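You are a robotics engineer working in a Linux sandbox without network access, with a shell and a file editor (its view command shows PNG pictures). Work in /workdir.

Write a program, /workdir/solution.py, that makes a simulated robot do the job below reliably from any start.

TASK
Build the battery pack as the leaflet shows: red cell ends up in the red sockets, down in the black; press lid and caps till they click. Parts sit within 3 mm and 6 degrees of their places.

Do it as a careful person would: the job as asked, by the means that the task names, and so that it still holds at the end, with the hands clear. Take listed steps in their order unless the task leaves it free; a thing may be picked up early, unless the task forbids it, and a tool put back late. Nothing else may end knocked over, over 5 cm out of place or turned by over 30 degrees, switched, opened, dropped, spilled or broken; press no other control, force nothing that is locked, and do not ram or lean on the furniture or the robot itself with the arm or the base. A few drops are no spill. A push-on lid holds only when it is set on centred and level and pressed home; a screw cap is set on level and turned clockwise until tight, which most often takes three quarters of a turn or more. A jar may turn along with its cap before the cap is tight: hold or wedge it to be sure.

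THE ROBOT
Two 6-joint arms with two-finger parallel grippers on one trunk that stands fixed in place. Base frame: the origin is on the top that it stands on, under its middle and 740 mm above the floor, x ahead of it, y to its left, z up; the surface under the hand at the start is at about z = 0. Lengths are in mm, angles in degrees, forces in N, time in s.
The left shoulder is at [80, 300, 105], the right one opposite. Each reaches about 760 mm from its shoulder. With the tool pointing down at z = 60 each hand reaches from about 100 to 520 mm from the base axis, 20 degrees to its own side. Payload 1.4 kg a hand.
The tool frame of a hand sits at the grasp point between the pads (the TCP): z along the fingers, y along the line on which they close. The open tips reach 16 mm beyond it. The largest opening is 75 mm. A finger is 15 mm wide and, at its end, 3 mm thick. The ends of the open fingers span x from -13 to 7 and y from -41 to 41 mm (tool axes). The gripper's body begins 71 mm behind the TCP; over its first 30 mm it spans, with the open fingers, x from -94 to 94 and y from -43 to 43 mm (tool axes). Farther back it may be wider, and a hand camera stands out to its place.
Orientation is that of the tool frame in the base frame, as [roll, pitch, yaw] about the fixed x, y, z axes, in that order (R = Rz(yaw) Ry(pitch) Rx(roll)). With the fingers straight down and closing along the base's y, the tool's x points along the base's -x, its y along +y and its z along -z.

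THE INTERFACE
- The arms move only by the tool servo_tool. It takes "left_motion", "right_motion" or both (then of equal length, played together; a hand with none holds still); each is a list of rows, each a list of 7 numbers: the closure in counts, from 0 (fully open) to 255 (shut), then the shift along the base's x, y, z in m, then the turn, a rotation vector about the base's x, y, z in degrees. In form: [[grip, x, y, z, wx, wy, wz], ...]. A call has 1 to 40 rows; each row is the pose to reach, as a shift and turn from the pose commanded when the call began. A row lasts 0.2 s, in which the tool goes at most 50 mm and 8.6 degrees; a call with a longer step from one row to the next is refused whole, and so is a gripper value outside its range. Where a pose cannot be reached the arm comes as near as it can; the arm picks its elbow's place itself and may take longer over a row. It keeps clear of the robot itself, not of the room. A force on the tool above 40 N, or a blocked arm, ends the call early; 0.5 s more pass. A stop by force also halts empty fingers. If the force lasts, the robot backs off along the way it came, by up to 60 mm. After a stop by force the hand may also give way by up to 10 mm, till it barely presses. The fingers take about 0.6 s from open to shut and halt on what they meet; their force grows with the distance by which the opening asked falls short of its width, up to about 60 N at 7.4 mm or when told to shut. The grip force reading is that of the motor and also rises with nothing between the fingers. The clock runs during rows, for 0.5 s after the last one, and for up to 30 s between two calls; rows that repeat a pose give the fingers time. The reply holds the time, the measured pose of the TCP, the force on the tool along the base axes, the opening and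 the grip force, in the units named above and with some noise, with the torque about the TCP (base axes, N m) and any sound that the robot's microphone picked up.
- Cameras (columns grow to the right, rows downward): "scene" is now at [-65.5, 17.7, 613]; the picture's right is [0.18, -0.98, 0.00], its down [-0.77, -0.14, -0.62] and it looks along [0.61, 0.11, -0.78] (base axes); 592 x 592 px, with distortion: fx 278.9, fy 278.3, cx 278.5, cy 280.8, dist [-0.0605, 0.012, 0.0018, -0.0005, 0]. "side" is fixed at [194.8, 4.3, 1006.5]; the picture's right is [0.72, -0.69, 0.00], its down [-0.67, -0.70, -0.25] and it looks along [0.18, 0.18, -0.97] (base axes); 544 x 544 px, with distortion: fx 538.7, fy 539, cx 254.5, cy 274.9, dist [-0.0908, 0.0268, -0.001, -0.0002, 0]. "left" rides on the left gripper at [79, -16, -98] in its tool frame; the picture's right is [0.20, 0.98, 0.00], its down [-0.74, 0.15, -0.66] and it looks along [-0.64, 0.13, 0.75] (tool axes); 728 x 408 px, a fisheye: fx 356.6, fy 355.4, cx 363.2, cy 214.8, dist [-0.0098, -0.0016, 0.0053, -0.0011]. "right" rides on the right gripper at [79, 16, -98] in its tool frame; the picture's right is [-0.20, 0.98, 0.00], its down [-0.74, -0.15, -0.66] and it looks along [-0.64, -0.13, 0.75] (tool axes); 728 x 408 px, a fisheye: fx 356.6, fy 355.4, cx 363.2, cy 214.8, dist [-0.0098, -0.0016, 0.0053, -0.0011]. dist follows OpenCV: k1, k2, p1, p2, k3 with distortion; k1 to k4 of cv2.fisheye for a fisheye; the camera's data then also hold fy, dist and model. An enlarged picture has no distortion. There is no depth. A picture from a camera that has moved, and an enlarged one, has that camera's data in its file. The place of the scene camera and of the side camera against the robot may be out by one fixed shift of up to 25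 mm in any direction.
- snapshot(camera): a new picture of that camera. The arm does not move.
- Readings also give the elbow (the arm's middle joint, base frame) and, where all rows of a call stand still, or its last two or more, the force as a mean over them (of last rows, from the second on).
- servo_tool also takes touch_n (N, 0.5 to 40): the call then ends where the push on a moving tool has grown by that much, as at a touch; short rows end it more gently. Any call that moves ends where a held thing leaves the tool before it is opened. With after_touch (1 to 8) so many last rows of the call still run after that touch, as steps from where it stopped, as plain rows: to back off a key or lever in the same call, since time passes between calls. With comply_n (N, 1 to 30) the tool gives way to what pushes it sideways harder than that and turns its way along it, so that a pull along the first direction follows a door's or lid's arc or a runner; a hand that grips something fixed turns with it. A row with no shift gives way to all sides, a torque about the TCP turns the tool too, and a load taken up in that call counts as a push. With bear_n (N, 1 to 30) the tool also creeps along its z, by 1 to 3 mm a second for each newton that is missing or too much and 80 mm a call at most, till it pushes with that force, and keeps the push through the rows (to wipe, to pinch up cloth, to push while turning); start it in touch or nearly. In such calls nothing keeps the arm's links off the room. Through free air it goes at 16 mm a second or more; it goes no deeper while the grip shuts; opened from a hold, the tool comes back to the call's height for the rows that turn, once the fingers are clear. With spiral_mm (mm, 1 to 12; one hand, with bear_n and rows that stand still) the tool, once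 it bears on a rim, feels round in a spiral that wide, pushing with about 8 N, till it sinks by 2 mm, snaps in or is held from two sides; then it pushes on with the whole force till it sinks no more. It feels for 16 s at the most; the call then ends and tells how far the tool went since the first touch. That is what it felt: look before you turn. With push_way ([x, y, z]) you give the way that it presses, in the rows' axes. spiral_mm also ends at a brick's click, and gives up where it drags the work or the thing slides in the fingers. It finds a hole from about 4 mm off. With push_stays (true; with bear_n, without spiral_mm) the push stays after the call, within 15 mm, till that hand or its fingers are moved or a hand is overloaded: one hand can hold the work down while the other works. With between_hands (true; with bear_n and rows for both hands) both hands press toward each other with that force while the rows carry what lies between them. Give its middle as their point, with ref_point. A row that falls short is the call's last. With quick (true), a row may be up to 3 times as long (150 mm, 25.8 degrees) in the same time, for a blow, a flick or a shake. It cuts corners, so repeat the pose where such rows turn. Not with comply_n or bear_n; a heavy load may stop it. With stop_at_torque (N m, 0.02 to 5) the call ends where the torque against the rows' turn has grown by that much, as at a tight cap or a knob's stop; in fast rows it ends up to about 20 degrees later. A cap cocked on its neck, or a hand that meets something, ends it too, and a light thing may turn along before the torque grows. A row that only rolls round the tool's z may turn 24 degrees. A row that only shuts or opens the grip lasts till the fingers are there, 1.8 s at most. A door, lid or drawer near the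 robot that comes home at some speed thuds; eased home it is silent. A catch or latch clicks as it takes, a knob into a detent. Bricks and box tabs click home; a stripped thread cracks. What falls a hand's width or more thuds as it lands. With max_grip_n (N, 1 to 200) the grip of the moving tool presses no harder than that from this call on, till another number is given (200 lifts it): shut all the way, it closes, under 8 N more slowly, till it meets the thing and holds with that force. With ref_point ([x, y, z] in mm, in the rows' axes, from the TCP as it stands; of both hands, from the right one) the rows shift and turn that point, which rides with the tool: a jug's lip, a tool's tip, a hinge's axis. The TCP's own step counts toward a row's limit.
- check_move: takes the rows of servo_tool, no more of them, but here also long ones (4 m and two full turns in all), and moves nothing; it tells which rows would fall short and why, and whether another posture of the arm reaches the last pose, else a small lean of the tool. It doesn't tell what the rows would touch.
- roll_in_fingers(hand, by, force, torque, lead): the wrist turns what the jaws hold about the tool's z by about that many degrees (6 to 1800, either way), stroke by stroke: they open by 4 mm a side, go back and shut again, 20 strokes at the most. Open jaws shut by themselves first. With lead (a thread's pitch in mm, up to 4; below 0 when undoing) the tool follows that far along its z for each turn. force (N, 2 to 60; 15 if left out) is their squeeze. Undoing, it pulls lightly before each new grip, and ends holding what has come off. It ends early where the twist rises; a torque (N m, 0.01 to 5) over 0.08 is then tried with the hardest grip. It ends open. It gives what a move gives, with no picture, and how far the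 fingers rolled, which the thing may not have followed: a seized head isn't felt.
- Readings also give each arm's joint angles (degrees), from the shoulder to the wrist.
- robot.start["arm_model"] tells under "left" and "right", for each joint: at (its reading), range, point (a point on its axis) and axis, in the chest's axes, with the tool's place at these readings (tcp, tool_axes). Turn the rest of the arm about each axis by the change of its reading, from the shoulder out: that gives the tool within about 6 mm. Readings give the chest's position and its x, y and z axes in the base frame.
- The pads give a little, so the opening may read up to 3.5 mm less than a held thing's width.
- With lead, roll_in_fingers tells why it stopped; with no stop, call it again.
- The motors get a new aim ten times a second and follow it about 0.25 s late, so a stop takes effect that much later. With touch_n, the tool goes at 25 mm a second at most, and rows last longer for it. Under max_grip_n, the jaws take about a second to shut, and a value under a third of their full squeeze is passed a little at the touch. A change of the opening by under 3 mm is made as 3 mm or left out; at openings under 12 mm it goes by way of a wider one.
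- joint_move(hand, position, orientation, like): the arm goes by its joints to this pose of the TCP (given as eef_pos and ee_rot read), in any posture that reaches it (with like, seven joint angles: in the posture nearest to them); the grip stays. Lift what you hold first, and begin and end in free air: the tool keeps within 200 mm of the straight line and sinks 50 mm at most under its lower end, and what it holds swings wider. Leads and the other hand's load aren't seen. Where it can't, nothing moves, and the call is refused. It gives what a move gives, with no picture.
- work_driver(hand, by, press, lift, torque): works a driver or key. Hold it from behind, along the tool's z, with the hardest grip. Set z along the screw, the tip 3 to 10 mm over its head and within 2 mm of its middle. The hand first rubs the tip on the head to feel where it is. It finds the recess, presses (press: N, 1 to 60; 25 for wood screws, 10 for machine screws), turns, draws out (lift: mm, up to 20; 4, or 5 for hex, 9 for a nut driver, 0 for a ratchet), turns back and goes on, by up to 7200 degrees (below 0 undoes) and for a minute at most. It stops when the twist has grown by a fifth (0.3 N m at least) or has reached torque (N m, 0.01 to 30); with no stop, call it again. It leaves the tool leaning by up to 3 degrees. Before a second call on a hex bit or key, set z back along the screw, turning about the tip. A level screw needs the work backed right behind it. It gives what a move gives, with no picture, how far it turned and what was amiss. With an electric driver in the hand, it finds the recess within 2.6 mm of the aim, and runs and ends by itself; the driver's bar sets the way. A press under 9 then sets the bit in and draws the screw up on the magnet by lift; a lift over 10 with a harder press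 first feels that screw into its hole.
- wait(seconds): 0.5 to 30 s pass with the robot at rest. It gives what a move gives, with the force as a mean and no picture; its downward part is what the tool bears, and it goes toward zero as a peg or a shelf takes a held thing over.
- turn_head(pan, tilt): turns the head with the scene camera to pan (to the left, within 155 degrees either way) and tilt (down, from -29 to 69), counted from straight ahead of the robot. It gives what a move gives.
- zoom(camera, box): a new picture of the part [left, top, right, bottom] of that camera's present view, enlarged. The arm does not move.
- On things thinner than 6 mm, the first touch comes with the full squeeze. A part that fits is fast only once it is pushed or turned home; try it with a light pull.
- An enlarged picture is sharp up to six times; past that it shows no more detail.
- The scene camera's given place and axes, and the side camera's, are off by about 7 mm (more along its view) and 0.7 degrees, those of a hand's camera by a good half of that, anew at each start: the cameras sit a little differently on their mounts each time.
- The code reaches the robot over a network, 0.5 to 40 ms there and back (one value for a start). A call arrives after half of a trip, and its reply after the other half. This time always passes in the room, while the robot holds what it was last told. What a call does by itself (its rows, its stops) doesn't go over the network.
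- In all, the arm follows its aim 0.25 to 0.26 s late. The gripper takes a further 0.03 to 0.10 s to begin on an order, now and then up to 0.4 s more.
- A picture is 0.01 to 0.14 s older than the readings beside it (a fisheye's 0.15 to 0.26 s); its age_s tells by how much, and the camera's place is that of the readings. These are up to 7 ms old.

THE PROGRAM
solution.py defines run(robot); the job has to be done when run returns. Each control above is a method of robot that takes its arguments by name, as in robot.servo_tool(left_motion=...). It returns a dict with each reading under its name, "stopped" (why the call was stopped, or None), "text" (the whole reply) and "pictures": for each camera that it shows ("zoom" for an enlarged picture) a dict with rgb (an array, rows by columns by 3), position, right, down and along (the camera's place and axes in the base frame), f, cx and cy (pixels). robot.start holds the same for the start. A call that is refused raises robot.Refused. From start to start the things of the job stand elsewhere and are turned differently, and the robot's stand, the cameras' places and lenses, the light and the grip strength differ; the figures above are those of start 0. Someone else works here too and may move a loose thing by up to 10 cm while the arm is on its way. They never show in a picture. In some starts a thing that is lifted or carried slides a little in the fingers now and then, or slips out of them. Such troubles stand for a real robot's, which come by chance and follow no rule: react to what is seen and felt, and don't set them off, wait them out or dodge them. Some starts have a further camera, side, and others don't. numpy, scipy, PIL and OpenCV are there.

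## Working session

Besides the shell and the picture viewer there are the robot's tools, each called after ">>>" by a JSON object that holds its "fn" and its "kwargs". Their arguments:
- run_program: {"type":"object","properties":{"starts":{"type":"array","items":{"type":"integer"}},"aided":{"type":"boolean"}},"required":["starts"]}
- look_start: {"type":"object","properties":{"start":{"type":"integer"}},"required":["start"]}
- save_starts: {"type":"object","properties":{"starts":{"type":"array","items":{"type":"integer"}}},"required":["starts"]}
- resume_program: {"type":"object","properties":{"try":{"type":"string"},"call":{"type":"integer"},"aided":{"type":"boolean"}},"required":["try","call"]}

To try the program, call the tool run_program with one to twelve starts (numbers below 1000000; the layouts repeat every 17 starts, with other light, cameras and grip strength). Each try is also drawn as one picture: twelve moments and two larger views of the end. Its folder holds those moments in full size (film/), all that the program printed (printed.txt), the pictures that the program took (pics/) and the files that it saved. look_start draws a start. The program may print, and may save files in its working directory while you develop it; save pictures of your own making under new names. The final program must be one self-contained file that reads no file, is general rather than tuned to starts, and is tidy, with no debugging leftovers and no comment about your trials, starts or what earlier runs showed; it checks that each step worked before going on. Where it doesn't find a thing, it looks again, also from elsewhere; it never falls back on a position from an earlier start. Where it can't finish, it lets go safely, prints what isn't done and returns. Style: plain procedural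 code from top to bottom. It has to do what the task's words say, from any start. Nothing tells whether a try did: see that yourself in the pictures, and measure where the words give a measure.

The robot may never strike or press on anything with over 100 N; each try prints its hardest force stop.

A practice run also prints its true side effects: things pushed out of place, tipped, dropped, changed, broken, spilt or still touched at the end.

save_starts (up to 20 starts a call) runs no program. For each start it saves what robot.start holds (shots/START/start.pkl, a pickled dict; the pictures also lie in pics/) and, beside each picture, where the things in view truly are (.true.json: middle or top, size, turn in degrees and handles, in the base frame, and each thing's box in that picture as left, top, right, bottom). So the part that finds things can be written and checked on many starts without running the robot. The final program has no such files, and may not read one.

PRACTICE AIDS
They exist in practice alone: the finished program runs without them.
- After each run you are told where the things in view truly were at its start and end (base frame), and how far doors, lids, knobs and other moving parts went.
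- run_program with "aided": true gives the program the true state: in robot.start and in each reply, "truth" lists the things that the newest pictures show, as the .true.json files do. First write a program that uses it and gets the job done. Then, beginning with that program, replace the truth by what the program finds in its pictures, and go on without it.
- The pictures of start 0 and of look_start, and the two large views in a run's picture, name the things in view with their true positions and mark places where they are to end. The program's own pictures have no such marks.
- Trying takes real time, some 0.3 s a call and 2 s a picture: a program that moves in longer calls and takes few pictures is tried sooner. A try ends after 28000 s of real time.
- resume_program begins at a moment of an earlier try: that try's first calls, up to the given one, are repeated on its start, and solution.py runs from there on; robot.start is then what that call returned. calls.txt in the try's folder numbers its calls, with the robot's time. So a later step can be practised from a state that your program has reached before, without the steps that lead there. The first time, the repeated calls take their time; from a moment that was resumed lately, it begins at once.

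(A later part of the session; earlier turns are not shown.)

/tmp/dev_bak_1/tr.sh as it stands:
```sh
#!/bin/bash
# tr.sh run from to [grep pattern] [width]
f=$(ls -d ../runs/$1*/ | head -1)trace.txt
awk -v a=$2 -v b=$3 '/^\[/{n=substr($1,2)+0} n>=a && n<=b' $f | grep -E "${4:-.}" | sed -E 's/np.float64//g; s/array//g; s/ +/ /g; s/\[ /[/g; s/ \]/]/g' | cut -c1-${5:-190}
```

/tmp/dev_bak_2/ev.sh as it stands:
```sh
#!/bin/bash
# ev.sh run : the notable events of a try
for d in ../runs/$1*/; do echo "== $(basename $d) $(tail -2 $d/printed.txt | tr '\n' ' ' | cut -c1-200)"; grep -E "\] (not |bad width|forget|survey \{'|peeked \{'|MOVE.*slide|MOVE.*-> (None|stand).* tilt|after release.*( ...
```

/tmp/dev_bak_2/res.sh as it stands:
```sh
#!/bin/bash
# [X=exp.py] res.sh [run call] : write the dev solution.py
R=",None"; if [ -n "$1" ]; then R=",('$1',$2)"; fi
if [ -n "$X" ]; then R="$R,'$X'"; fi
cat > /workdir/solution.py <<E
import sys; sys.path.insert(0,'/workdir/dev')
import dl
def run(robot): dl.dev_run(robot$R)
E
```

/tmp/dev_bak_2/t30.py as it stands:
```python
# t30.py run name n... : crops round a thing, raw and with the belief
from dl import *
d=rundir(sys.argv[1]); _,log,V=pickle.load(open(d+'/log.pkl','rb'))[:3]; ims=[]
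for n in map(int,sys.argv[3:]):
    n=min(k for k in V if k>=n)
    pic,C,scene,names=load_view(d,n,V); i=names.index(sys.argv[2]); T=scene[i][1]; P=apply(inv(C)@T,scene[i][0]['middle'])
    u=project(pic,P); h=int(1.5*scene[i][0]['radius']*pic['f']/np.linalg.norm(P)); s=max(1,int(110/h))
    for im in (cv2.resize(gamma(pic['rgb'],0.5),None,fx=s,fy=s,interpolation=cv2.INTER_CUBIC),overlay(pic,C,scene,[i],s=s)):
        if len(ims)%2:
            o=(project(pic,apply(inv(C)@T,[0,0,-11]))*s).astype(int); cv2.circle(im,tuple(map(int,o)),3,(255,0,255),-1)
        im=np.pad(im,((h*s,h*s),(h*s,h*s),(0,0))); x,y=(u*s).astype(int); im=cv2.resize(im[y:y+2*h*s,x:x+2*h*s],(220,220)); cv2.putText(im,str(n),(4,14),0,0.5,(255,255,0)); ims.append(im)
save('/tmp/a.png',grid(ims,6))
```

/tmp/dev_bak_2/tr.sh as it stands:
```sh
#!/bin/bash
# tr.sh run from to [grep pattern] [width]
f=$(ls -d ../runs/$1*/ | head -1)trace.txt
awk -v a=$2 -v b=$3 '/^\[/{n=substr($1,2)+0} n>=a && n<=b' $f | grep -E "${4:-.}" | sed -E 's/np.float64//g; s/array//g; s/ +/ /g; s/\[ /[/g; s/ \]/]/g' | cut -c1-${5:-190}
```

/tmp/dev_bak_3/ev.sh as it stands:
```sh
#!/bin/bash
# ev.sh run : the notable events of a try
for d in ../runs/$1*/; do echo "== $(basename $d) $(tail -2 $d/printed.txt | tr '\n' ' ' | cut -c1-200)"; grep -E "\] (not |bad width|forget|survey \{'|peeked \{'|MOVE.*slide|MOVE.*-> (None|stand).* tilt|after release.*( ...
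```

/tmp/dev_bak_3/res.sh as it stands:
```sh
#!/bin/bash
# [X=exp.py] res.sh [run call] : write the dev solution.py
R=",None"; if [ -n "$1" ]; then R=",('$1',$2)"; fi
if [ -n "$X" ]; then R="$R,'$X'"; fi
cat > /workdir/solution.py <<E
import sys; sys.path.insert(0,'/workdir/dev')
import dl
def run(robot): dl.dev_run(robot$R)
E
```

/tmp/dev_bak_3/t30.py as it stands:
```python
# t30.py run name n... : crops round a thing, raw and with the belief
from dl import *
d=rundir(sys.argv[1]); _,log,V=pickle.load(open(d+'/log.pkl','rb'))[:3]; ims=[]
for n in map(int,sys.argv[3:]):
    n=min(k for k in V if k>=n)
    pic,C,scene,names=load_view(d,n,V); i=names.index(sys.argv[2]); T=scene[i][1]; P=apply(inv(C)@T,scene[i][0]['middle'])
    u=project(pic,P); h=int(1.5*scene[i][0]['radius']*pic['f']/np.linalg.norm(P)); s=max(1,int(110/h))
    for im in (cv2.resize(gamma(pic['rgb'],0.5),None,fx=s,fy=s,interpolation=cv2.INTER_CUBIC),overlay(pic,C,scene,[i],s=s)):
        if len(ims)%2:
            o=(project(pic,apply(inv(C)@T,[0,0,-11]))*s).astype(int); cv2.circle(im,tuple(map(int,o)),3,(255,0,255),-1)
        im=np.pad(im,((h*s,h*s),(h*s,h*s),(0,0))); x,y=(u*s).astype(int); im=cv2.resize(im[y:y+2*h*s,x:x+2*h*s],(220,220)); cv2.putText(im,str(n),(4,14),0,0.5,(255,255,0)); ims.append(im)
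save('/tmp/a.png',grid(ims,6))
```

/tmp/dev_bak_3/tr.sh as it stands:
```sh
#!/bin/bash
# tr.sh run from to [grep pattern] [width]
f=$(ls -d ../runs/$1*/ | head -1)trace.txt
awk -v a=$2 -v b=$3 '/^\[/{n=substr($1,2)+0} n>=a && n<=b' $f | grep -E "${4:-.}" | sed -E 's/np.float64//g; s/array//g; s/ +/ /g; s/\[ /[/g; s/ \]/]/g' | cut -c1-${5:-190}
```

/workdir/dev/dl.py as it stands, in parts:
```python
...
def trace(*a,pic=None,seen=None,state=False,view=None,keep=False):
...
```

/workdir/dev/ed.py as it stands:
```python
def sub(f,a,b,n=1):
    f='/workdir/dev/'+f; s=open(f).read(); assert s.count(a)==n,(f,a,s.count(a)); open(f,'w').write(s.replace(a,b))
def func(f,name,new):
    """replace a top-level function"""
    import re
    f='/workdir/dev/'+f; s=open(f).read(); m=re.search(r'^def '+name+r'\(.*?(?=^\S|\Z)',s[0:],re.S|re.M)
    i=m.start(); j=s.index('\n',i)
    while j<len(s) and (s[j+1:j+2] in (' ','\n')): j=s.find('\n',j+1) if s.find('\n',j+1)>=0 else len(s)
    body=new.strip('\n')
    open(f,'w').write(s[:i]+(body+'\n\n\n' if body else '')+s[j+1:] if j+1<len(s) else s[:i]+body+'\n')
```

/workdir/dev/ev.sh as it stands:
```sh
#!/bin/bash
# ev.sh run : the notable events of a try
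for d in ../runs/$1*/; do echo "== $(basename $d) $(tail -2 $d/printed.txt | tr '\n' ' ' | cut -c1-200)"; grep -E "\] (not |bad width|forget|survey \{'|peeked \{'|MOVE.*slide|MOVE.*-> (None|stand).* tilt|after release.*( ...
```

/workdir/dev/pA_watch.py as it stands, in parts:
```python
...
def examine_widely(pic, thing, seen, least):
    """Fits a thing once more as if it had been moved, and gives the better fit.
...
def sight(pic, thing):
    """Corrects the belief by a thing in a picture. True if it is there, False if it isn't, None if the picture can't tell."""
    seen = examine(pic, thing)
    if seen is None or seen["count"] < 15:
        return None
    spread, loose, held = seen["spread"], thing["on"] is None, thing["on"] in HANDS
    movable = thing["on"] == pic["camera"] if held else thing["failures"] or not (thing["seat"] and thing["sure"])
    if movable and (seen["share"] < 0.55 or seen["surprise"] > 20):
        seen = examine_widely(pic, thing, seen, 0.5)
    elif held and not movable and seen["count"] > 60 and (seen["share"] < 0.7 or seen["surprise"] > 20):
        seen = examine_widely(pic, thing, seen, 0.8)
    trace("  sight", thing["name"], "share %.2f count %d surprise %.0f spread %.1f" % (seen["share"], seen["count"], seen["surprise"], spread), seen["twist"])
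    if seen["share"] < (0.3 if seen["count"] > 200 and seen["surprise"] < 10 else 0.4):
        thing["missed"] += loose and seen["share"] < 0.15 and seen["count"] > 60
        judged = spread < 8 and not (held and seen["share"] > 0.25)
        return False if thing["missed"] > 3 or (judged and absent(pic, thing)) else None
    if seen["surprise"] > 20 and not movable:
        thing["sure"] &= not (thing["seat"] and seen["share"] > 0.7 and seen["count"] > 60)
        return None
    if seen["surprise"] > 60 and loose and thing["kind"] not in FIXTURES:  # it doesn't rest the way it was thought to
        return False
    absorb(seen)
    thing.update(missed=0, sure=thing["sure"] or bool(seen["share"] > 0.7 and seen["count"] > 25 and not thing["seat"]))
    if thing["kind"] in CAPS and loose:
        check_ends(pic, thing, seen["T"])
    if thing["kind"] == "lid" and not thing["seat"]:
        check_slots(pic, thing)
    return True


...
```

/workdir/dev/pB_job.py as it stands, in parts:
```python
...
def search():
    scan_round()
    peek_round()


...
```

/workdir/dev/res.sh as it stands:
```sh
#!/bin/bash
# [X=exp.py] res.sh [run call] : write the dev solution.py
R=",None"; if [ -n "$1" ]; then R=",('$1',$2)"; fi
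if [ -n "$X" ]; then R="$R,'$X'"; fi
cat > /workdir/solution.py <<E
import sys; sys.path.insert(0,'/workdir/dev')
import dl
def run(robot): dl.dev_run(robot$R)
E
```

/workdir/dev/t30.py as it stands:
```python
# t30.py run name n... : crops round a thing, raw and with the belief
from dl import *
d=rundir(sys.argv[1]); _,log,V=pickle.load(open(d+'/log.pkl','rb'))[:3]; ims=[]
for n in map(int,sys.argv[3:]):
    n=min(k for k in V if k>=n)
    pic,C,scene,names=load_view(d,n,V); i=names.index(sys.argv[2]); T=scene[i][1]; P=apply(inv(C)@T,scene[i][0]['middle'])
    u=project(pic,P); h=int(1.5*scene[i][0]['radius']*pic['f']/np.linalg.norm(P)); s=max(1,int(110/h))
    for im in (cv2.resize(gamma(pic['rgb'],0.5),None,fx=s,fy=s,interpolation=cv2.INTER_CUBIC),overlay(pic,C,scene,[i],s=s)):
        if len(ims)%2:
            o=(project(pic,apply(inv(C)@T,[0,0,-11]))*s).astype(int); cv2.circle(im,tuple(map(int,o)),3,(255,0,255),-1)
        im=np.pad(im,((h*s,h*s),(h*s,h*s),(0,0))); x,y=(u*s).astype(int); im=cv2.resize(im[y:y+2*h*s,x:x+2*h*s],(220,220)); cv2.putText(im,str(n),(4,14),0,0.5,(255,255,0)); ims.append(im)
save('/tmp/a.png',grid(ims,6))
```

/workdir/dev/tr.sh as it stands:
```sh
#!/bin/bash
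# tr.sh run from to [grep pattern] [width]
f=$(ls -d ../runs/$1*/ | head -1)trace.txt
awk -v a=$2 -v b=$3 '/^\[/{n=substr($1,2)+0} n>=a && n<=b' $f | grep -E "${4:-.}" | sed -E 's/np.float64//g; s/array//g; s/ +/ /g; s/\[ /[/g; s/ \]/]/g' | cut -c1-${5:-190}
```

```bash
cd /workdir/dev; sed -n 120,230p dl.py; ./res.sh 028_start221 608
```

```text
    return min(pics,key=lambda p:np.linalg.norm(project(p,apply(inv(eye_of(p)),P))-296))
TRACE=[None]
LOG=[]   # recorded calls
SNAP=[]  # (call number, pic meta, belief) for drawing
def truth_errors():
    tr=next((r['truth'] for _,_,r in LOG[::-1] if 'truth' in r),None)
    return tr
VIEWS={}
STATES={}
KEPT=('NOW','THINGS','ASIDE','ERROR','ARMS','BELIEF','BARE','WHITES','MEMORY','GHOSTS','SHOVED_FROM')
def trace(*a,pic=None,seen=None,state=False,view=None,keep=False):
    if keep:
        NOW.pop('pictures',None); [MEMORY.pop(h,None) for h in HANDS]
        STATES[len(LOG)]=pickle.dumps({**{k:globals()[k] for k in KEPT if k in globals()},'head':ROBOT['head']}); return
    if pic is not None: pic['n']=len(LOG)
    if view is not None:
        VIEWS[view['n']]=dict(meta={k:v for k,v in view.items() if k not in('rgb','fine','colours')},C=eye_of(view),things=[(t['name'],t['kind'],place_of(t)) for t in THINGS],
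            links={h:true_links(h) for h in HANDS},jaws={h:NOW[h+'_grip_width'] for h in HANDS})
        return
    if TRACE[0] is None: return
    print('[%d]'%len(LOG),*a,file=TRACE[0],flush=True)
    if state and truth_errors():
        out=[]; d0=0
        for t in truth_errors():
            if t['name'] not in KIND: continue
            k=KIND[t['name']]; c=[x for x in THINGS if x['kind']==k]
            if not c: out.append(k+' none'); continue
            P=[apply(place_of(x),SHAPES[k]['middle']) for x in c]; i=np.argmin(np.linalg.norm(np.array(P)-t['centre'],axis=1))
            d=P[i]-t['centre']
            if k=='holder': d0=d*[1,1,0]
            if c[i]['name'] in [x for x in a if isinstance(x,str)] or np.linalg.norm(d-d0)>7: out.append(f"{c[i]['name']} err {(d-d0).round(1)} true {t['centre']} tilt {t['tilt']}")
        print('    TRUTH',' | '.join(out),file=TRACE[0],flush=True)
class Recorder:
    def __init__(s,robot): s.robot=robot; s.start=robot.start; s.Refused=robot.Refused
    def __getattr__(s,name):
        def f(**k):
            r=getattr(s.robot,name)(**k)
            LOG.append((name,k,{**r,'pictures':{c:{a:b for a,b in p.items() if a!='rgb'} for c,p in r.get('pictures',{}).items()}}))
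            return r
        return f
class Replay:
    def __init__(s,d,end=10**9):
        s.d=d; s.start,s.log=pickle.load(open(d+'/log.pkl','rb'))[:2]; s.end=end; LOG.clear()
    class Refused(Exception): pass
    def __getattr__(s,name):
        def f(**k):
            i=len(LOG)
            if i>=min(s.end,len(s.log)): raise StopIteration
            n,k0,r=s.log[i]; assert n==name,(i,n,name); LOG.append(s.log[i])
            return {**r,'pictures':{c:{**p,'rgb':logpic(s.d,i+1)} for c,p in r['pictures'].items()}}
        return f
_PICS={}
def logpic(d,n):
    if d not in _PICS:
        log=pickle.load(open(d+'/log.pkl','rb'))[1]
        fs=sorted([f for f in glob.glob(d+'/pics/*.png') if not os.path.basename(f).startswith('000_')],key=lambda f:int(os.path.basename(f).split('_')[0]))
        ns=[i+1 for i,(c,k,r) in enumerate(log) if r['pictures']]
        _PICS[d]=dict(zip(ns,fs[len(fs)-len(ns):]))
    return cv2.imread(_PICS[d][n])[:,:,::-1].copy()
def restore(d,n):
    S=pickle.loads(pickle.load(open(d+'/log.pkl','rb'))[3][n]); ROBOT['head']=S.pop('head')
    for k,v in S.items():
        g=globals()[k]
        if isinstance(g,dict): g.clear(); g.update(v)
        else: g[:]=v
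    NOW.setdefault('fitting',None); NOW.setdefault('setbacks',0); SKINS['holder']=skin_of('holder')
    for t in THINGS+ASIDE: t.update({'clicked':t['kind']=='lid' and bool(t['seat']),'sense':0.,'failures':0,'missed':0,'sure':True,**t})
def dev_run(robot,resume=None,exp=None):
    import time,traceback
    TRACE[0]=open('trace.txt','w'); t0=time.time()
    try:
        if resume:
            restore(rundir(resume[0]),resume[1]); ROBOT['robot']=Recorder(robot); LOG.extend([('none',{},{'pictures':{}})]*resume[1])
            if exp: exec(compile(open('/workdir/dev/'+exp).read(),exp,'exec'),globals())
            else: work(); finish()
        else:
            if exp: exec(compile(open('/workdir/dev/'+exp).read(),exp,'exec'),globals())
            run(Recorder(robot))
    except Exception: print(traceback.format_exc()[-700:])
    pickle.dump((robot.start,LOG,VIEWS,STATES),open('log.pkl','wb'))
    print('calls',len(LOG),'real',round(time.time()-t0),'clock',NOW.get('clock'))


def rundir(r): return sorted(glob.glob('/workdir/runs/'+r+'*'))[0]
def load_view(d,n,V=None):
    V=V or pickle.load(open(d+'/log.pkl','rb'))[2]; v=V[n]
    pic=dict(v['meta'],rgb=logpic(d,n)); develop(pic,pic['white'])
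    scene=[(SHAPES[k],T) for _,k,T in v['things']]+[(fingers_shape(max(v['jaws'][h],0)),v['links'][h][3]) for h in HANDS]+[p for h in HANDS for p in zip(LINKS[h],v['links'][h])]
    return pic,v['C'],scene,[t[0] for t in v['things']]
```

>>> {"fn": "resume_program", "kwargs": {"try": "028_start221", "call": 608, "aided": true}}

```text
start 221: the program ran to its end; ended at 1473 s after 316 calls; force stops 0; side effects: none; picture: runs/029_start221/film.png
truly, at the start (base frame, mm): cell holder middle [369.0, 173.0, 48.0], turned 117.0 degrees; pack cell middle [728.0, 426.0, 33.0], turned -130.0 degrees; pack cell middle [453.0, 355.0, 33.0], turned 53.0 degrees; pack cell middle [428.0, 298.0, 33.0], turned -42.0 degrees; pack cell middle [482.0, 311.0, 33.0], turned 83.0 degrees; pack cell middle [592.0, 271.0, 38.0], turned -131.0 degrees; pack cell middle [538.0, 271.0, 38.0], turned -131.0 degrees; pack cell middle [514.0, 244.0, 38.0], turned -131.0 degrees; pack cell middle [521.0, 190.0, 38.0], turned -131.0 degrees; contact bridge middle [341.0, -115.0, 12.0], turned -4.0 degrees; contact bridge middle [158.0, 232.0, 12.0], turned 112.0 degrees; contact bridge middle [186.0, 118.0, 12.0], turned -44.0 degrees; contact bridge middle [143.0, -64.0, 12.0], turned 130.0 degrees; balancer board middle [226.0, 307.0, 7.0], turned 99.0 degrees; pack lid middle [371.0, 442.0, 5.0], turned 72.0 degrees; red terminal cap middle [201.0, -35.0, 9.0], turned -48.0 degrees
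truly, at the end (base frame, mm): cell holder middle [369.0, 173.0, 48.0], turned 117.0 degrees; pack cell middle [363.0, 226.0, 40.0], turned -93.0 degrees; pack cell middle [393.0, 166.0, 40.0], turned -24.0 degrees; pack cell middle [408.0, 135.0, 40.0], turned -65.0 degrees; pack cell middle [378.0, 196.0, 40.0], turned 17.0 degrees; pack cell middle [330.0, 210.0, 40.0], turned -107.0 degrees; pack cell middle [345.0, 180.0, 40.0], turned -168.0 degrees; pack cell middle [361.0, 150.0, 40.0], turned 136.0 degrees; pack cell middle [376.0, 119.0, 40.0], turned -158.0 degrees; contact bridge middle [361.0, 188.0, 75.0], turned 117.0 degrees; contact bridge middle [346.0, 218.0, 75.0], turned 116.0 degrees; contact bridge middle [377.0, 158.0, 75.0], turned 116.0 degrees; contact bridge middle [392.0, 128.0, 75.0], turned -64.0 degrees; balancer board middle [320.0, 270.0, 35.0], turned -63.0 degrees; pack lid middle [369.0, 173.0, 92.0], turned -63.0 degrees; red terminal cap middle [433.0, 85.0, 36.0], turned 162.0 degrees
The pack is built.
calls 924 real 665 clock 1472.6
```

```bash
cd /workdir/dev; ./ev.sh 029_start221 | uniq -f1 -c | head -40; ./res.sh 028_start210 703; ls ../runs/029_start221/film
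```

```text
      1 == 029_start221 The pack is built. calls 924 real 665 clock 1472.6 
      1 [660] pressing 36 [-2 -1 23] [-2 -3 -11] 1
      1 [663] MOVE right black_cap None [379 -167 8] -> None [165 -15 9] tilt 0 0
      1 [834] not placed black_cap
      1 [898] after release black_cap None 0
      1 [918] pressing 28 [-0 0 19.] [-2 -3 -6] 1
00_0s.png
01_50s.png
02_88s.png
03_149s.png
04_232s.png
05_331s.png
06_521s.png
07_683s.png
08_848s.png
09_1050s.png
10_1230s.png
11_1473s.png
```

>>> {"fn": "resume_program", "kwargs": {"try": "028_start210", "call": 703, "aided": true}}

```text
start 210: the program ran to its end; ended at 1522 s after 129 calls; force stops 0; side effects: none; picture: runs/030_start210/film.png
truly, at the start (base frame, mm): cell holder middle [356.0, 30.0, 48.0], turned 6.0 degrees; pack cell middle [96.0, -146.0, 33.0], turned -139.0 degrees; pack cell middle [366.0, 129.0, 33.0], turned -123.0 degrees; pack cell middle [128.0, 25.0, 33.0], turned -127.0 degrees; pack cell middle [54.0, -69.0, 33.0], turned 107.0 degrees; pack cell middle [69.0, 145.0, 38.0], turned 4.0 degrees; pack cell middle [107.0, 107.0, 38.0], turned 4.0 degrees; pack cell middle [143.0, 109.0, 38.0], turned 4.0 degrees; pack cell middle [177.0, 151.0, 38.0], turned 4.0 degrees; contact bridge middle [417.0, 197.0, 12.0], turned 61.0 degrees; contact bridge middle [643.0, 114.0, 12.0], turned 176.0 degrees; contact bridge middle [691.0, 184.0, 12.0], turned -91.0 degrees; contact bridge middle [685.0, -45.0, 12.0], turned -36.0 degrees; balancer board middle [370.0, -122.0, 7.0], turned -58.0 degrees; pack lid middle [380.0, -62.0, 5.0], turned 0.0 degrees; red terminal cap middle [625.0, 11.0, 9.0], turned 23.0 degrees
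truly, at the end (base frame, mm): cell holder middle [356.0, 30.0, 48.0], turned 6.0 degrees; pack cell middle [307.0, 6.0, 40.0], turned -174.0 degrees; pack cell middle [340.0, 10.0, 40.0], turned -86.0 degrees; pack cell middle [408.0, 17.0, 40.0], turned 178.0 degrees; pack cell middle [375.0, 13.0, 40.0], turned 41.0 degrees; pack cell middle [303.0, 42.0, 40.0], turned -71.0 degrees; pack cell middle [337.0, 45.0, 40.0], turned -72.0 degrees; pack cell middle [371.0, 49.0, 40.0], turned 19.0 degrees; pack cell middle [404.0, 53.0, 40.0], turned 56.0 degrees; contact bridge middle [406.0, 35.0, 75.0], turned 6.0 degrees; contact bridge middle [373.0, 31.0, 75.0], turned -174.0 degrees; contact bridge middle [305.0, 24.0, 75.0], turned -174.0 degrees; contact bridge middle [339.0, 27.0, 75.0], turned 6.0 degrees; balancer board middle [462.0, 41.0, 35.0], turned 6.0 degrees; pack lid middle [356.0, 30.0, 93.0], turned 6.0 degrees; red terminal cap middle [251.0, 0.0, 36.0], turned 80.0 degrees
The pack is built.
calls 832 real 336 clock 1522.1
```

```bash
cd /workdir/dev; ./ev.sh 030_start210 | uniq -f1 -c | head -30; ./tr.sh 030_start210 700 832 "MOVE|dragging|after|not " 170 | head -50
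```

```text
      1 == 030_start210 The pack is built. calls 832 real 336 clock 1522.1 
      1 [703] MOVE right red_cap None [637 6 8] slide [-49 -49 0.] tilt 60
      1 [719] forget red_cap [638 6 8]
      1 [720] MOVE right red_cap None [637 6 9] slide [-138 -80. 0.] tilt 45
      1 [735] forget red_cap [637 6 8]
      1 [736] MOVE right red_cap None [497 -71 9] -> None [389 -285 9] tilt 5 5
      1 [825] pressing 28 [-0 1. 20] [-1 -1 -4] 1
[703] MOVE right red_cap None [637.99 6.79 8.64] slide [-49.5 -49.5 0.] tilt 60
[717] dragging [-0.92 -2.78 -6.76] red_cap
[720] after shove red_cap
[720] MOVE right red_cap None [637.87 6.85 9.03] slide [-138.56 -80. 0.] tilt 45
[736] after shove red_cap
[736] MOVE right red_cap None [497.66 -71.86 9.02] -> None [389.99 -285.01 9.05] tilt 5 5 grasp [9.96 0. 3.87]
[749] MOVE right red_cap right [496.06 -73.06 17.34] -> None [329.99 -119.99 9.05] tilt 175 5 grasp [8.36 -0.02 4.71]
[772] after release red_cap True 0.11
[772] MOVE right red_cap None [329.84 -119.92 8.53] -> red cap at (-107, -18) [265.43 -1.37 36.95] tilt 44 45 grasp [8.84 0. 11.84]
[784] MOVE right red_cap right [330.86 -122. 22.27] -> red cap at (-107, -18) [265.42 -1.26 36.94] tilt 133 45 grasp [10.32 -0.04 9.56]
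[810] after release red_cap True 0.24
[810] MOVE press red_cap
```

```bash
cd /workdir/dev; ./tr.sh 029_start221 663 924 "MOVE|not |before lowering|lower |capsense|after release|TRUTH black" 150 | grep -v "^ TRUTH $" | head -90
```

```text
[663] MOVE right black_cap None [379.45 -167.19 8.76] -> None [165.01 -15.01 9.05] tilt 0 0 grasp [10. 0. 3.]
[667] capsense black_cap 0.38 1.15
[669] capsense black_cap 0.37 1.18
[671] capsense black_cap 0.41 1.23
[675] MOVE right black_cap right [378.79 -167.52 18.16] -> None [225.01 -75.01 9.05] tilt 179 0 grasp [10.04 -0.07 2.28]
[687] before lowering black_cap [0.52 0.77 0.83 0.45 0.56 0.51]
[688] lower -2.0 left -1.5 [0.7 0.7 4.2]
[692] capsense black_cap 0.37 1.23
[692] after release black_cap True 0.1
[692] MOVE right black_cap None [225.04 -75.23 8.61] -> black cap at (-107, 18) [398.92 66.52 36.82] tilt 35 55 grasp [-10.24 0. 10.17]
[695] capsense black_cap 0.23 1.09
[697] capsense black_cap 0.21 0.97
[699] capsense black_cap 0.17 0.85
[705] MOVE right black_cap right [224.62 -74.34 19.67] -> black cap at (-107, 18) [399.1 66.57 36.82] tilt 36 55 grasp [-9.74 0.07 8.47]
[724] before lowering black_cap [1.25 0.44 0.43 0.58 0.97 0.95]
[725] lower 3.0 left 9.3 [0.7 -0.4 4.5]
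[736] before lowering black_cap [1.01 0.33 0.36 0.5 1. 0.98]
[737] lower 3.0 left 9.3 [0.6 -1.1 7.]
[748] before lowering black_cap [0.95 0.32 0.37 0.45 1.19 1.01]
[749] lower 3.0 left 9.9 [-1.8 -0.3 4.4]
[759] before lowering black_cap [0.91 0.29 0.32 0.43 0.92 1.04]
[760] lower 3.0 left 9.8 [-0.4 -2.3 4.7]
[771] before lowering black_cap [0.92 0.31 0.34 0.43 0.93 1.08]
[772] lower 3.0 left 9.7 [-0.1 -1.7 6.6]
[783] before lowering black_cap [0.91 0.32 0.35 0.42 1.09 1.11]
[784] lower 3.0 left 9.1 [0.3 -3.9 9.9]
[794] before lowering black_cap [0.9 0.3 0.34 0.41 1.22 1.13]
[795] lower 3.0 left 9.0 [1.9 -4.7 10.2]
[806] before lowering black_cap [0.95 0.32 0.34 0.41 0.94 1.16]
[807] lower 3.0 left 8.8 [-2.9 -2.6 4.9]
[808] lower -1.0 left 8.6 [-0.3 -2.2 6.1]
[819] before lowering black_cap [0.94 0.33 0.41 0.42 1.34 1.19]
[820] lower 3.0 left 8.9 [0.6 -1. 6.2]
[821] lower -1.0 left 8.4 [1.4 -4.1 10.3]
[832] before lowering black_cap [0.96 0.3 0.35 0.41 1.59 1.22]
[833] lower 3.0 left 8.8 [0. -4. 10.4]
[834] not placed black_cap
[836] MOVE right black_cap right [395.83 36.7 76.13] -> None [225. 75. 11.03] tilt 55 50 grasp [0.77 0.32 8.94]
[850] before lowering black_cap [0.93 0.87 0.28 0.4 0.64 1.51]
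[851] lower -2.0 left -0.2 [1.2 -0.5 2.3]
[855] capsense black_cap 0.23 0.23
[855] after release black_cap True 0.11
[855] MOVE left black_cap None [225.12 74.92 10.5] -> black cap at (-107, 18) [399.18 66.35 36.85] tilt 20 20 grasp [3.42 0. 12.4]
[862] capsense black_cap 0.25 0.41
[864] capsense black_cap 0.25 0.54
[866] capsense black_cap 0.25 0.63
[873] MOVE left black_cap left [227.04 71.81 23.16] -> black cap at (-107, 18) [399.05 66.97 36.85] tilt 20 20 grasp [2.84 0.01 13.54]
[892] before lowering black_cap [0.3 0.23 0.56 0.43 0.65 0.51]
[893] lower 3.0 left 5.1 [-0.4 1.4 2.]
[894] lower -1.0 left 0.3 [-2.7 2.2 -0.6]
[898] after release black_cap None 0.0
[899] after release black_cap True 0.09
[899] MOVE press black_cap
```

```bash
cd /workdir/dev; export OMP_NUM_THREADS=1; ./tr.sh 029_start221 695 750 "MOVE|not |before lowering|lower |black_cap|picture|sight holder" 150 | head -60; python t30.py 029_start221 black_cap 699 708 713 719 720 732 733 745 746
```

```text
[695] picture right None [5.05 0.08 0.24]
[695] sight black_cap share 0.97 count 51 surprise 3 spread 2.3 [1.83 -0.44 -0.35 0.15 2.02 -0.]
[695] capsense black_cap 0.23 1.09
[697] picture right None [5.05 0.08 0.24]
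[697] sight black_cap share 0.96 count 57 surprise 2 spread 1.8 [1.17 -0.15 0.19 0.33 0.4 -0.]
[697] capsense black_cap 0.21 0.97
[699] picture right None [5.05 0.08 0.24]
[699] sight black_cap share 0.98 count 57 surprise 3 spread 1.6 [1.18 -0.02 -0.56 0.26 0.18 -0.]
[699] capsense black_cap 0.17 0.85
[699] before touching black_cap
[705] plan black_cap rounds 577 moves 1 cost 5.0 [0.0, 5.0]
[705] MOVE right black_cap right [224.62 -74.34 19.67] -> black cap at (-107, 18) [399.1 66.57 36.82] tilt 36 55 grasp [-9.74 0.07 8.47]
[708] picture right None [5.05 0.08 0.24]
[708] sight holder share 0.63 count 337 surprise 3 spread 1.6 [-0.56 0.24 -0.43 -0.04 0.28 0.04]
[708] sight black_cap share 0.71 count 32 surprise 2 spread 1.6 [0.39 -0.32 -0.22 -0.79 -0.29 0.]
[713] picture right None [5.05 0.08 0.24]
[713] sight holder share 0.48 count 339 surprise 2 spread 1.0 [-0.77 -0.19 0.14 -0. 0.06 -0.09]
[713] sight black_cap share 0.62 count 31 surprise 6 spread 1.5 [-0.91 -0.3 -0.16 -1.56 -0.45 0.]
[714] picture scene [265.07 202.31 365.07 302.31] [4.99 0.09 0.27]
[714] sight holder share 0.83 count 341 surprise 0 spread 0.8 [-0.09 -0.29 -0.2 -0.03 -0.01 0.01]
[719] picture right None [5.05 0.08 0.24]
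[719] sight holder share 0.46 count 332 surprise 4 spread 0.8 [-0.59 -0.01 0.63 0.01 0.07 -0.04]
[719] again black_cap 0.43 2 ((0.65), ([-6.47, -0.08, -0.03, 0.37, -4.73, -0.]))
[719] sight black_cap share 0.65 count 46 surprise 7 spread 1.4 [-6.47 -0.08 -0.03 0.37 -4.73 -0.]
[720] picture scene [267.29 204.73 367.29 304.73] [4.99 0.09 0.27]
[720] sight holder share 0.83 count 322 surprise 0 spread 0.8 [-0.06 -0.28 -0.17 -0.03 -0.01 0.01]
[724] before lowering black_cap [1.25 0.44 0.43 0.58 0.97 0.95]
[725] lower 3.0 left 9.3 [0.7 -0.4 4.5]
[731] picture right None [5.05 0.08 0.24]
[731] sight holder share 0.51 count 355 surprise 2 spread 1.0 [-0.48 -0.39 -0.2 -0.02 0.13 -0.04]
[731] again black_cap 0.46 2 ((0.43), ([-1.02, 0.4 , 0.13, -0.42, -1.45, -0.]))
[731] sight black_cap share 0.46 count 34 surprise 2 spread 2.1 [-0.98 0.4 0.11 -0.44 -0.68 -0.]
[732] picture scene [264.98 203.65 364.98 303.65] [4.99 0.09 0.27]
[732] sight holder share 0.82 count 346 surprise 0 spread 0.8 [-0.02 -0.18 -0.07 -0.03 -0.01 0.02]
[736] before lowering black_cap [1.01 0.33 0.36 0.5 1. 0.98]
[737] lower 3.0 left 9.3 [0.6 -1.1 7.]
[743] picture right None [5.04 0.08 0.24]
[743] sight holder share 0.54 count 353 surprise 2 spread 0.9 [-0.6 -0.09 -0.11 0.01 0.12 -0.04]
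[743] again black_cap 0.49 1 ((0.41), ([-3.07, 0.02, 0.39, 0.96, -6.05, 0.]))
[743] sight black_cap share 0.49 count 46 surprise 1 spread 1.9 [-0.93 -0.11 0.44 0.77 0.93 -0.]
[744] picture scene [265.37 203.36 365.37 303.36] [4.99 0.09 0.27]
[744] sight holder share 0.83 count 332 surprise 0 spread 0.8 [-0.07 -0.26 -0.17 -0.03 -0.01 0.01]
[748] before lowering black_cap [0.95 0.32 0.37 0.45 1.19 1.01]
[749] lower 3.0 left 9.9 [-1.8 -0.3 4.4]
```

View /tmp/a.png

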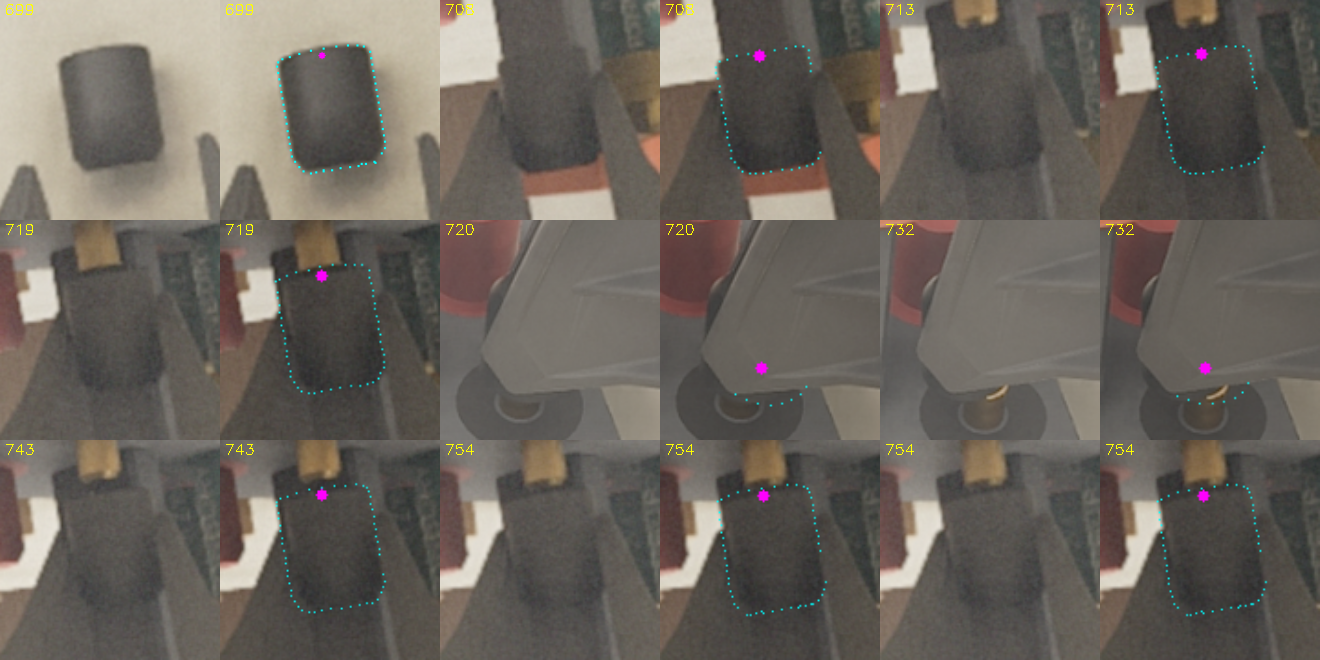

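```bash
cd /workdir/dev; cat > t38.py <<'E'
import glob,re
for f in sorted(glob.glob('../runs/02[3-9]_*/trace.txt')+glob.glob('../runs/03*/trace.txt')):
    held=None; L=open(f).read().split('\n')
    for i,l in enumerate(L):
        m=re.match(r'\[(\d+)\] MOVE (left|right) (.+?) (left|right|None|holder|rack|stand) \[',l)
        if m: held=m.group(3) if m.group(4) in('left','right') else None
        if 'after release' in l: held=None
        m=re.match(r'\[(\d+)\]\s+again (.+?) ([\d.]+) (\d+) \((?:np.float64\()?([\d.]+)\)?, array\((\[.*?\])',l)
        if m and m.group(2)==held:
            a,s,b=float(m.group(3)),int(m.group(4)),float(m.group(5))
            if b>max(0.5,a+(0.15 if s<=20 else -0.05)):
                nxt=next((x for x in L[i:] if re.search('after release|not placed|not ready',x)),'')
                low=sum('before lowering' in x for x in L[i:L.index(nxt,i)]) if nxt else -1
                print(f.split('/')[2],m.group(1),held,a,s,b,re.sub(' +',' ',m.group(6)),'lowerings',low,nxt[:32])
E
python t38.py | cut -c1-170
```

```text
024_start52 293 cell 5 0.57 21 0.84 [-4.46, -0.33, 1.2 , -0.11, 10.35, 0. ] lowerings 1 [306] after release cell 5 True 
024_start53 326 cell 7 0.54 2 0.71 [ 1.06, 4.76, -4.45, 0.2 , 0.62, -0. ] lowerings 1 [335] after release cell 7 True 
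024_start55 642 red_cap 0.72 26 0.72 [-2.12, 0.03, 1.94, -0.14, -0.12, -0. ] lowerings 1 [661] after release red_cap True
024_start55 824 black_cap 0.74 37 0.83 [ 1.77, 0.73, 1.98, 12.74, -10.85, -0. ] lowerings 0 [824] after release black_cap Tr
024_start56 46 cell 5 0.81 57 0.78 [ 6.58, -0.14, -5.05, -0.52, -0.17, -0. ] lowerings 1 [66] after release cell 5 True 0
024_start56 157 cell 6 0.89 27 0.9 [ 4.24, 0.01, -3.18, -0.31, 0.31, 0. ] lowerings 1 [177] after release cell 6 True 
024_start58 77 cell 2 0.82 33 0.81 [ 2.87, -0.33, -1.1 , 0.49, 3.83, -0. ] lowerings 1 [96] after release cell 2 True 0
024_start58 321 cell 7 0.93 21 0.97 [-0.16, 2.68, -3.58, 0.99, 0.6 , -0. ] lowerings 1 [330] after release cell 7 True 
025_start69 739 black_cap 0.7 25 0.69 [-0.15, 0.62, -1.58, 2.55, 5.06, 0. ] lowerings 1 [756] after release black_cap Tr
025_start70 804 black_cap 0.41 0 0.59 [-3.23, 0.59, -0.66, 4.36, 0.26, 0. ] lowerings 4 [846] after release black_cap Tr
025_start72 137 cell 0.82 23 0.83 [ 1.56, 0.16, 1.15, -0.36, 3.06, 0. ] lowerings 1 [158] after release cell True 0.
025_start72 473 cell 6 0.42 21 0.65 [ 3.89, 0.47, 10.03, -1.49, -0.74, -0. ] lowerings 1 [492] after release cell 6 True 
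025_start74 397 bridge 2 0.28 13 0.57 [-1.12, -2.27, 2.22, 3.3 , -0.23, 1.23] lowerings 1 [417] after release bridge 2 Tru
025_start74 406 bridge 2 0.52 9 0.93 [-1.13, -3.48, 1.26, -2.08, 0.02, -0.13] lowerings 1 [417] after release bridge 2 Tru
025_start74 511 board 0.26 34 0.67 [-8.35, -0.39, 1.89, -0.76, 21.41, 3.16] lowerings 1 [529] after release board True 0
025_start74 516 board 0.71 34 0.69 [-4.54, 0.69, -0.89, -0.18, 7.69, 3.4 ] lowerings 1 [529] after release board True 0
025_start75 552 board 0.51 3 0.87 [ 3.63, 2.1 , -1.27, -0.12, -0.58, -7.86] lowerings 10 [674] not placed board
025_start75 555 board 0.53 0 0.94 [ 0.63, 2.74, -3.14, -0.34, 0.59, -0.1 ] lowerings 10 [674] not placed board
025_start75 566 board 0.53 0 0.85 [ 3.46, 3.13, -3.13, -0.99, 0.42, -7.5 ] lowerings 9 [674] not placed board
025_start75 631 board 0.54 4 0.73 [-0.08, 1.95, -0.91, -1.04, 0.4 , 0.54] lowerings 4 [674] not placed board
025_start75 679 board 0.53 79 0.55 [-6.51, -6.15, 5.13, -1.1 , -0.43, 16.76] lowerings 1 [699] after release board True 0
025_start78 138 cell 7 0.25 3 0.77 [ 0.71, -0.65, 14.98, 0.9 , 1.38, -0. ] lowerings 1 [159] after release cell 7 True 
025_start82 595 red_cap 0.71 21 0.71 [-3.64, 0.04, -0.59, -0.34, 1.92, -0. ] lowerings 1 [611] after release red_cap True
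025_start83 793 black_cap 0.5 0 0.66 [-0.85, -0.06, 0.5 , 0.95, -4.49, 0. ] lowerings 1 [801] after release black_cap Tr
025_start83 831 black_cap 0.47 6 0.68 [ 4.7 , -0.95, -2.74, 0.52, -1.63, 0. ] lowerings 2 [857] not placed black_cap
025_start83 1059 black_cap 0.87 38 0.87 [-1.13, 3.95, -3.75, 0.32, -0.04, -0. ] lowerings 0 [1059] after release black_cap T
026_start113 664 red_cap 0.38 1 0.6 [-0.69, 1.69, 2.15, 8.48, 2.89, 0. ] lowerings 0 [664] after release red_cap True
026_start114 565 board 0.58 46 0.58 [-1.36, -0.04, -3.31, -0.07, 0.58, -0.2 ] lowerings 1 [587] after release board True 0
026_start117 80 cell 8 0.84 23 0.89 [ 3.42, 0.31, -1.77, -0.24, 2.41, 0. ] lowerings 1 [98] after release cell 8 True 0
026_start117 740 black_cap 0.47 1 0.7 [ 0.57, -0.05, -2.32, -1.18, -3.46, -0. ] lowerings 1 [755] after release black_cap Tr
028_start204 843 black_cap 0.4 2 0.58 [-10.41, -0. , -0.58, 0.28, -6.96, 0. ] lowerings 10 [953] not placed black_cap
028_start204 958 black_cap 0.5 7 0.66 [18.15, -0.28, -0.76, -0.19, -2.51, -0. ] lowerings 1 [974] after release black_cap Tr
028_start210 600 lid 0.48 21 0.87 [ 1.03, 0.15, -5.2 , 0.25, -0.28, 0.1 ] lowerings 1 [614] after release lid True 0.1
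028_start227 231 cell 8 0.62 52 0.63 [-4.38, 0.29, 1.83, 0.14, 4.65, -0. ] lowerings 1 [245] after release cell 8 True 
028_start244 763 black_cap 0.35 1 0.52 [ 3.33, -0.36, 1.01, -0.09, -14.31, -0. ] lowerings 3 [799] after release black_cap No
029_start221 719 black_cap 0.43 2 0.65 [-6.47, -0.08, -0.03, 0.37, -4.73, -0. ] lowerings 10 [834] not placed black_cap
029_start221 839 black_cap 0.85 40 0.83 [ 9.57, 0.23, -0.13, -0.25, -0.17, -0. ] lowerings 1 [855] after release black_cap Tr
```

```bash
cd /workdir/dev; export OMP_NUM_THREADS=1; python - <<'E'
from ed import *
sub('pA_watch.py','''    if movable and (seen["share"] < 0.55 or seen["surprise"] > 20):
        seen = examine_widely(pic, thing, seen, 0.5)
''','''    dim = held and thing["kind"] == "black_cap"  # hard to tell from the fingers and the holder
    if movable and (seen["share"] < 0.55 or seen["surprise"] > 20):
        seen = examine_widely(pic, thing, seen, 0.75 if dim else 0.5)
''')
sub('pA_watch.py','''    if seen["share"] < (0.3 if seen["count"] > 200 and seen["surprise"] < 10 else 0.4):''','''    if seen["share"] < (0.6 if dim else 0.3 if seen["count"] > 200 and seen["surprise"] < 10 else 0.4):''')
E
./tr.sh 030_start210 703 736 "MOVE|drive|dragging|TRUTH|sight red_cap" 170; sed -n '/^def plan_shove/,$p' p8_plan.py; sed -n '/^def bearing/,/^def /p' p9_move.py
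```

```text
[703] MOVE right red_cap None [637.99 6.79 8.64] slide [-49.5 -49.5 0.] tilt 60
[704] drive right rows 8 off [-0.15 -0.13 0.1] [0.61 0.87 -0.56] F [-0.4 -0.6 -0.5] w 0.0 {'max_grip_n': 30.0} 
[706] drive right rows 45 off [-0.11 -0.19 -0.07] [-0.79 1.45 0.78] F [-4.1 -2.4 -0.3] w 0.0 
[707] sight red_cap share 0.82 count 61 surprise 4 spread 2.1 [0.44 1.12 -1.11 -0.08 0.05 0.]
[708] drive right rows 3 off [-0.04 -0.02 -0.13] [1.07 1.13 0.29] F [0.1 -0.4 1.7] w 0.0 
[709] sight red_cap share 0.71 count 62 surprise 6 spread 1.6 [-0.11 0.45 0.94 0.01 -0.04 0.]
[710] drive right rows 3 off [0.09 -0.3 0.05] [0.55 1.73 1.72] F [-5.1 -1.6 0.6] w 0.0 
[711] sight red_cap share 0.65 count 60 surprise 3 spread 1.5 [0.26 0.24 -0.46 -0.12 -0.08 0.]
 TRUTH red_cap err [0.7 -2.2 -0.4] true [625.0, 11.0, 9.0] tilt 89
[712] drive right rows 3 off [-0.04 0.14 -0.03] [-0.96 0.04 -2.21] F [3.1 0.8 -0.5] w 0.0 
[713] drive right rows 3 off [0.03 -0.08 -0.08] [0.21 -0.45 -0.36] F [-3.5 -1.4 0.6] w 0.0 
[714] drive right rows 3 off [0.1 -0.14 0.05] [0.53 0.03 0.59] F [-4.2 -0.7 0.] w 0.0 
[715] drive right rows 3 off [0.02 0.06 0.] [-0.49 0.25 -0.95] F [3.9 1.2 -0.9] w 0.0 
[716] drive right rows 6 off [0.02 -0.21 0.21] [1.34 -0. 1.96] F [0. 0.1 1.3] w 0.0 {'touch_n': 20.0} 
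[717] drive right rows 7 off [2.83 -4.04 0.1] [10.81 4.42 23.82] F [-3.7 -1.9 6.8] w 0.0 
[717] dragging [-0.92 -2.78 -6.76] red_cap
 TRUTH red_cap err [-0.3 -3.2 -0.4] true [626.0, 12.0, 9.0] tilt 89
[718] drive right rows 8 off [-0.21 0.35 -0.09] [-0.59 -0.61 -1.52] F [0.8 -0.3 -2.1] w 0.0 
[719] drive right rows 5 off [-0.13 0.12 -0.19] [-1.2 -0.28 -2.02] F [-1.1 0.1 -0.9] w 0.0 
 TRUTH red_cap err [0.5 -3.1 0.] true [625.0, 12.0, 9.0] tilt 89
[720] MOVE right red_cap None [637.87 6.85 9.03] slide [-138.56 -80. 0.] tilt 45
[721] drive right rows 5 off [-0.13 0.12 -0.19] [-1.2 -0.58 -1.32] F [4.4 1.3 -0.3] w 45.6 {'max_grip_n': 30.0} 
[723] drive right rows 36 off [-0.01 -0.16 -0.39] [-0.38 0.83 -0.31] F [-5.1 -3.3 -0.2] w 45.6 
[724] sight red_cap share 0.74 count 52 surprise 4 spread 2.2 [0.5 -0.22 0.15 0.58 -1.19 -0.]
[725] drive right rows 4 off [-0.01 -0.02 -0.12] [-2.01 -0.41 -1.68] F [2.1 0.1 0.5] w 45.6 
[726] sight red_cap share 0.68 count 53 surprise 2 spread 1.9 [0.41 0.87 -0.02 0.12 -1. -0.]
[727] drive right rows 3 off [0.21 -0.22 -0.07] [-1.27 -0.57 0.28] F [-5.1 -3.3 -0.6] w 45.6 
[728] sight red_cap share 0.63 count 53 surprise 1 spread 1.7 [-0.11 -0.1 0.12 0.27 -0.92 0.]
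 TRUTH red_cap err [0.5 -3.6 -0.1] true [625.0, 12.0, 9.0] tilt 89
[729] drive right rows 3 off [-0.01 -0.4 -0.31] [-0.11 0.05 0.58] F [-5.6 -3. -1.1] w 45.6 
[730] drive right rows 6 off [-0.06 -0.3 -0.34] [-0.12 -0.14 0.61] F [-4.9 -2.3 0.3] w 45.6 {'touch_n': 20.0} 
[731] drive right rows 8 off [-0.04 -0.18 -0.17] [0.38 0.36 0.61] F [-1.8 -1.9 1.7] w 21.4 {'max_grip_n': 30.0} 
[733] drive right rows 30 off [0.07 -0.28 -0.43] [1.74 -0.05 0.78] F [0.4 0.8 0.] w 21.4 
[734] drive right rows 5 off [-0.32 -0.16 -0.31] [1.64 -0.55 0.88] F [-3.1 -1.5 0.1] w 45.6 {'max_grip_n': 30.0} 
[735] drive right rows 5 off [-0.09 0. -0.17] [1.63 -1.77 -2.26] F [-3.4 -1.6 -2.5] w 45.6 
 TRUTH red_cap err [0.2 -0.9 0.] true [485.0, -69.0, 9.0] tilt 90
[736] MOVE right red_cap None [497.66 -71.86 9.02] -> None [389.99 -285.01 9.05] tilt 5 5 grasp [9.96 0. 3.87]
def plan_shove(thing):
    """A way to slide a thing that can't be taken up to a better place: a round one pinched, a flat one under the fingertips."""
    opening = 46.0 if thing["kind"] in ROUND else 0.0
    tools = pinching(thing, opening) if opening else pointing_at(top_of(thing))
    points = apply(place_of(thing), SKINS[thing["kind"]]["points"][:120])
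    others = packed(standing((thing["name"],)))
    slides = np.array([apply(turn(EZ, way), length * EX) for way in range(0, 360, 15) for length in (35, 60, 90, 125, 160)])
    shares = np.array([0, 0.1, 0.25, 0.4, 0.55, 0.7, 0.85, 1])
    room = np.array([distances(points + share * slides[:, None], 0.0, others) for share in shares])
    free = np.all(room >= np.minimum(room[0] - 1.5 + 8 * shares[:, None], 7), 0)
    ends = points.mean(0) + slides
    free &= (bench_room(ends) > 70) & (cv2.blur(BARE.astype(np.float32), (5, 5))[bench_cells(ends)] > 0.3)
    reach = np.min([np.abs(np.linalg.norm(ends[:, :2] - FOOT[hand][:2], axis=1) - 360) for hand in HANDS], 0)
    price = (np.maximum(reach, 80) - 2 * np.minimum(room[-1], 45) + 0.1 * np.linalg.norm(slides, axis=1)) / 25
    for spot in SHOVED_FROM:
        price += 6 * (np.linalg.norm(ends[:, :2] - spot, axis=1) < 30)
    found = []
    for hand in HANDS:
        solids = obstacles(hand, (thing["name"],))
        T, costs = handiest(hand, tools, opening, solids, most=30)
        for i in [i for i in np.argsort(price) if free[i]][:25] if len(T) else ():
            total = costs + price[i] + 0.5 * ease(hand, shift(*slides[i]) @ T, 8)
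            for share in (0.25, 0.5, 0.75, 1):
                k = np.flatnonzero(np.isfinite(total))
                total[k] += tightness(hand, shift(*share * slides[i]) @ T[k], opening, 8, solids) / 4
            found.append(dict(cost=total.min(), hand=hand, thing=thing, tool=T[total.argmin()], slide=slides[i], opening=opening))
    return cheapest(found)


def raking(thing, beyond):
    """Tool poses at which the back of a shut finger lies on top of a thing, with its tip so far beyond the middle."""
    T, form = LEANS[(np.abs(LEANS[:, 2, 0]) < 0.01) & (LEANS[:, 2, 2] > -0.55)].copy(), SHAPES[thing["kind"]]
    balls, own = hand_balls("left", 0.0), packed([(form, place_of(thing))])
    T[:, :3, 3] = apply(place_of(thing), form["middle"]) + beyond * unit(T[:, :3, 2] * [1, 1, 0]) - 16 * T[:, :3, 2] + 50 * EZ
    for _ in range(5):
        T[:, 2, 3] -= distances(carried(T, balls), balls[:, 3], own)
    return T


def plan_rake(thing):
    """A way to roll a round thing nearer that is too far off to be pinched. It goes half as far as the finger on it."""
    found, spot = [], place_of(thing)[:3, 3]
    for hand in HANDS:
        solids = obstacles(hand, (thing["name"],))
        for beyond in (20, 28, 36, 44):
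            for tool, cost in zip(*handiest(hand, raking(thing, beyond), 0.0, solids)):
                slide = (18 - 2 * beyond) * unit(tool[:3, 2] * [1, 1, 0])
                end = (shift(*slide) @ tool)[None]
                cost += tightness(hand, end, 0.0, 8, solids)[0] + np.linalg.norm((spot + slide - FOOT[hand])[:2]) / 5
                if np.isfinite(ease(hand, end, 8)[0]):
                    found.append(dict(cost=cost, hand=hand, thing=thing, tool=tool, slide=slide, opening=0.0))
    return cheapest(found)
def bearing(hand, T, force):
    """The aim at which the soft joints make the fingertips, held up at the true pose T, bear straight down with a force."""
    read = reading_for(hand, T)
    q = backward(hand, read)[0]
    J, push = joint_axes(hand, q)[0], -force * EZ
    torque = (np.degrees(J[:3]).T @ push + J[3:].T @ np.cross(apply(read, [0, 0, 16]), push)) / 1000
    return forward(hand, q + GIVE * torque)


def set_jaws(hand, opening):
```

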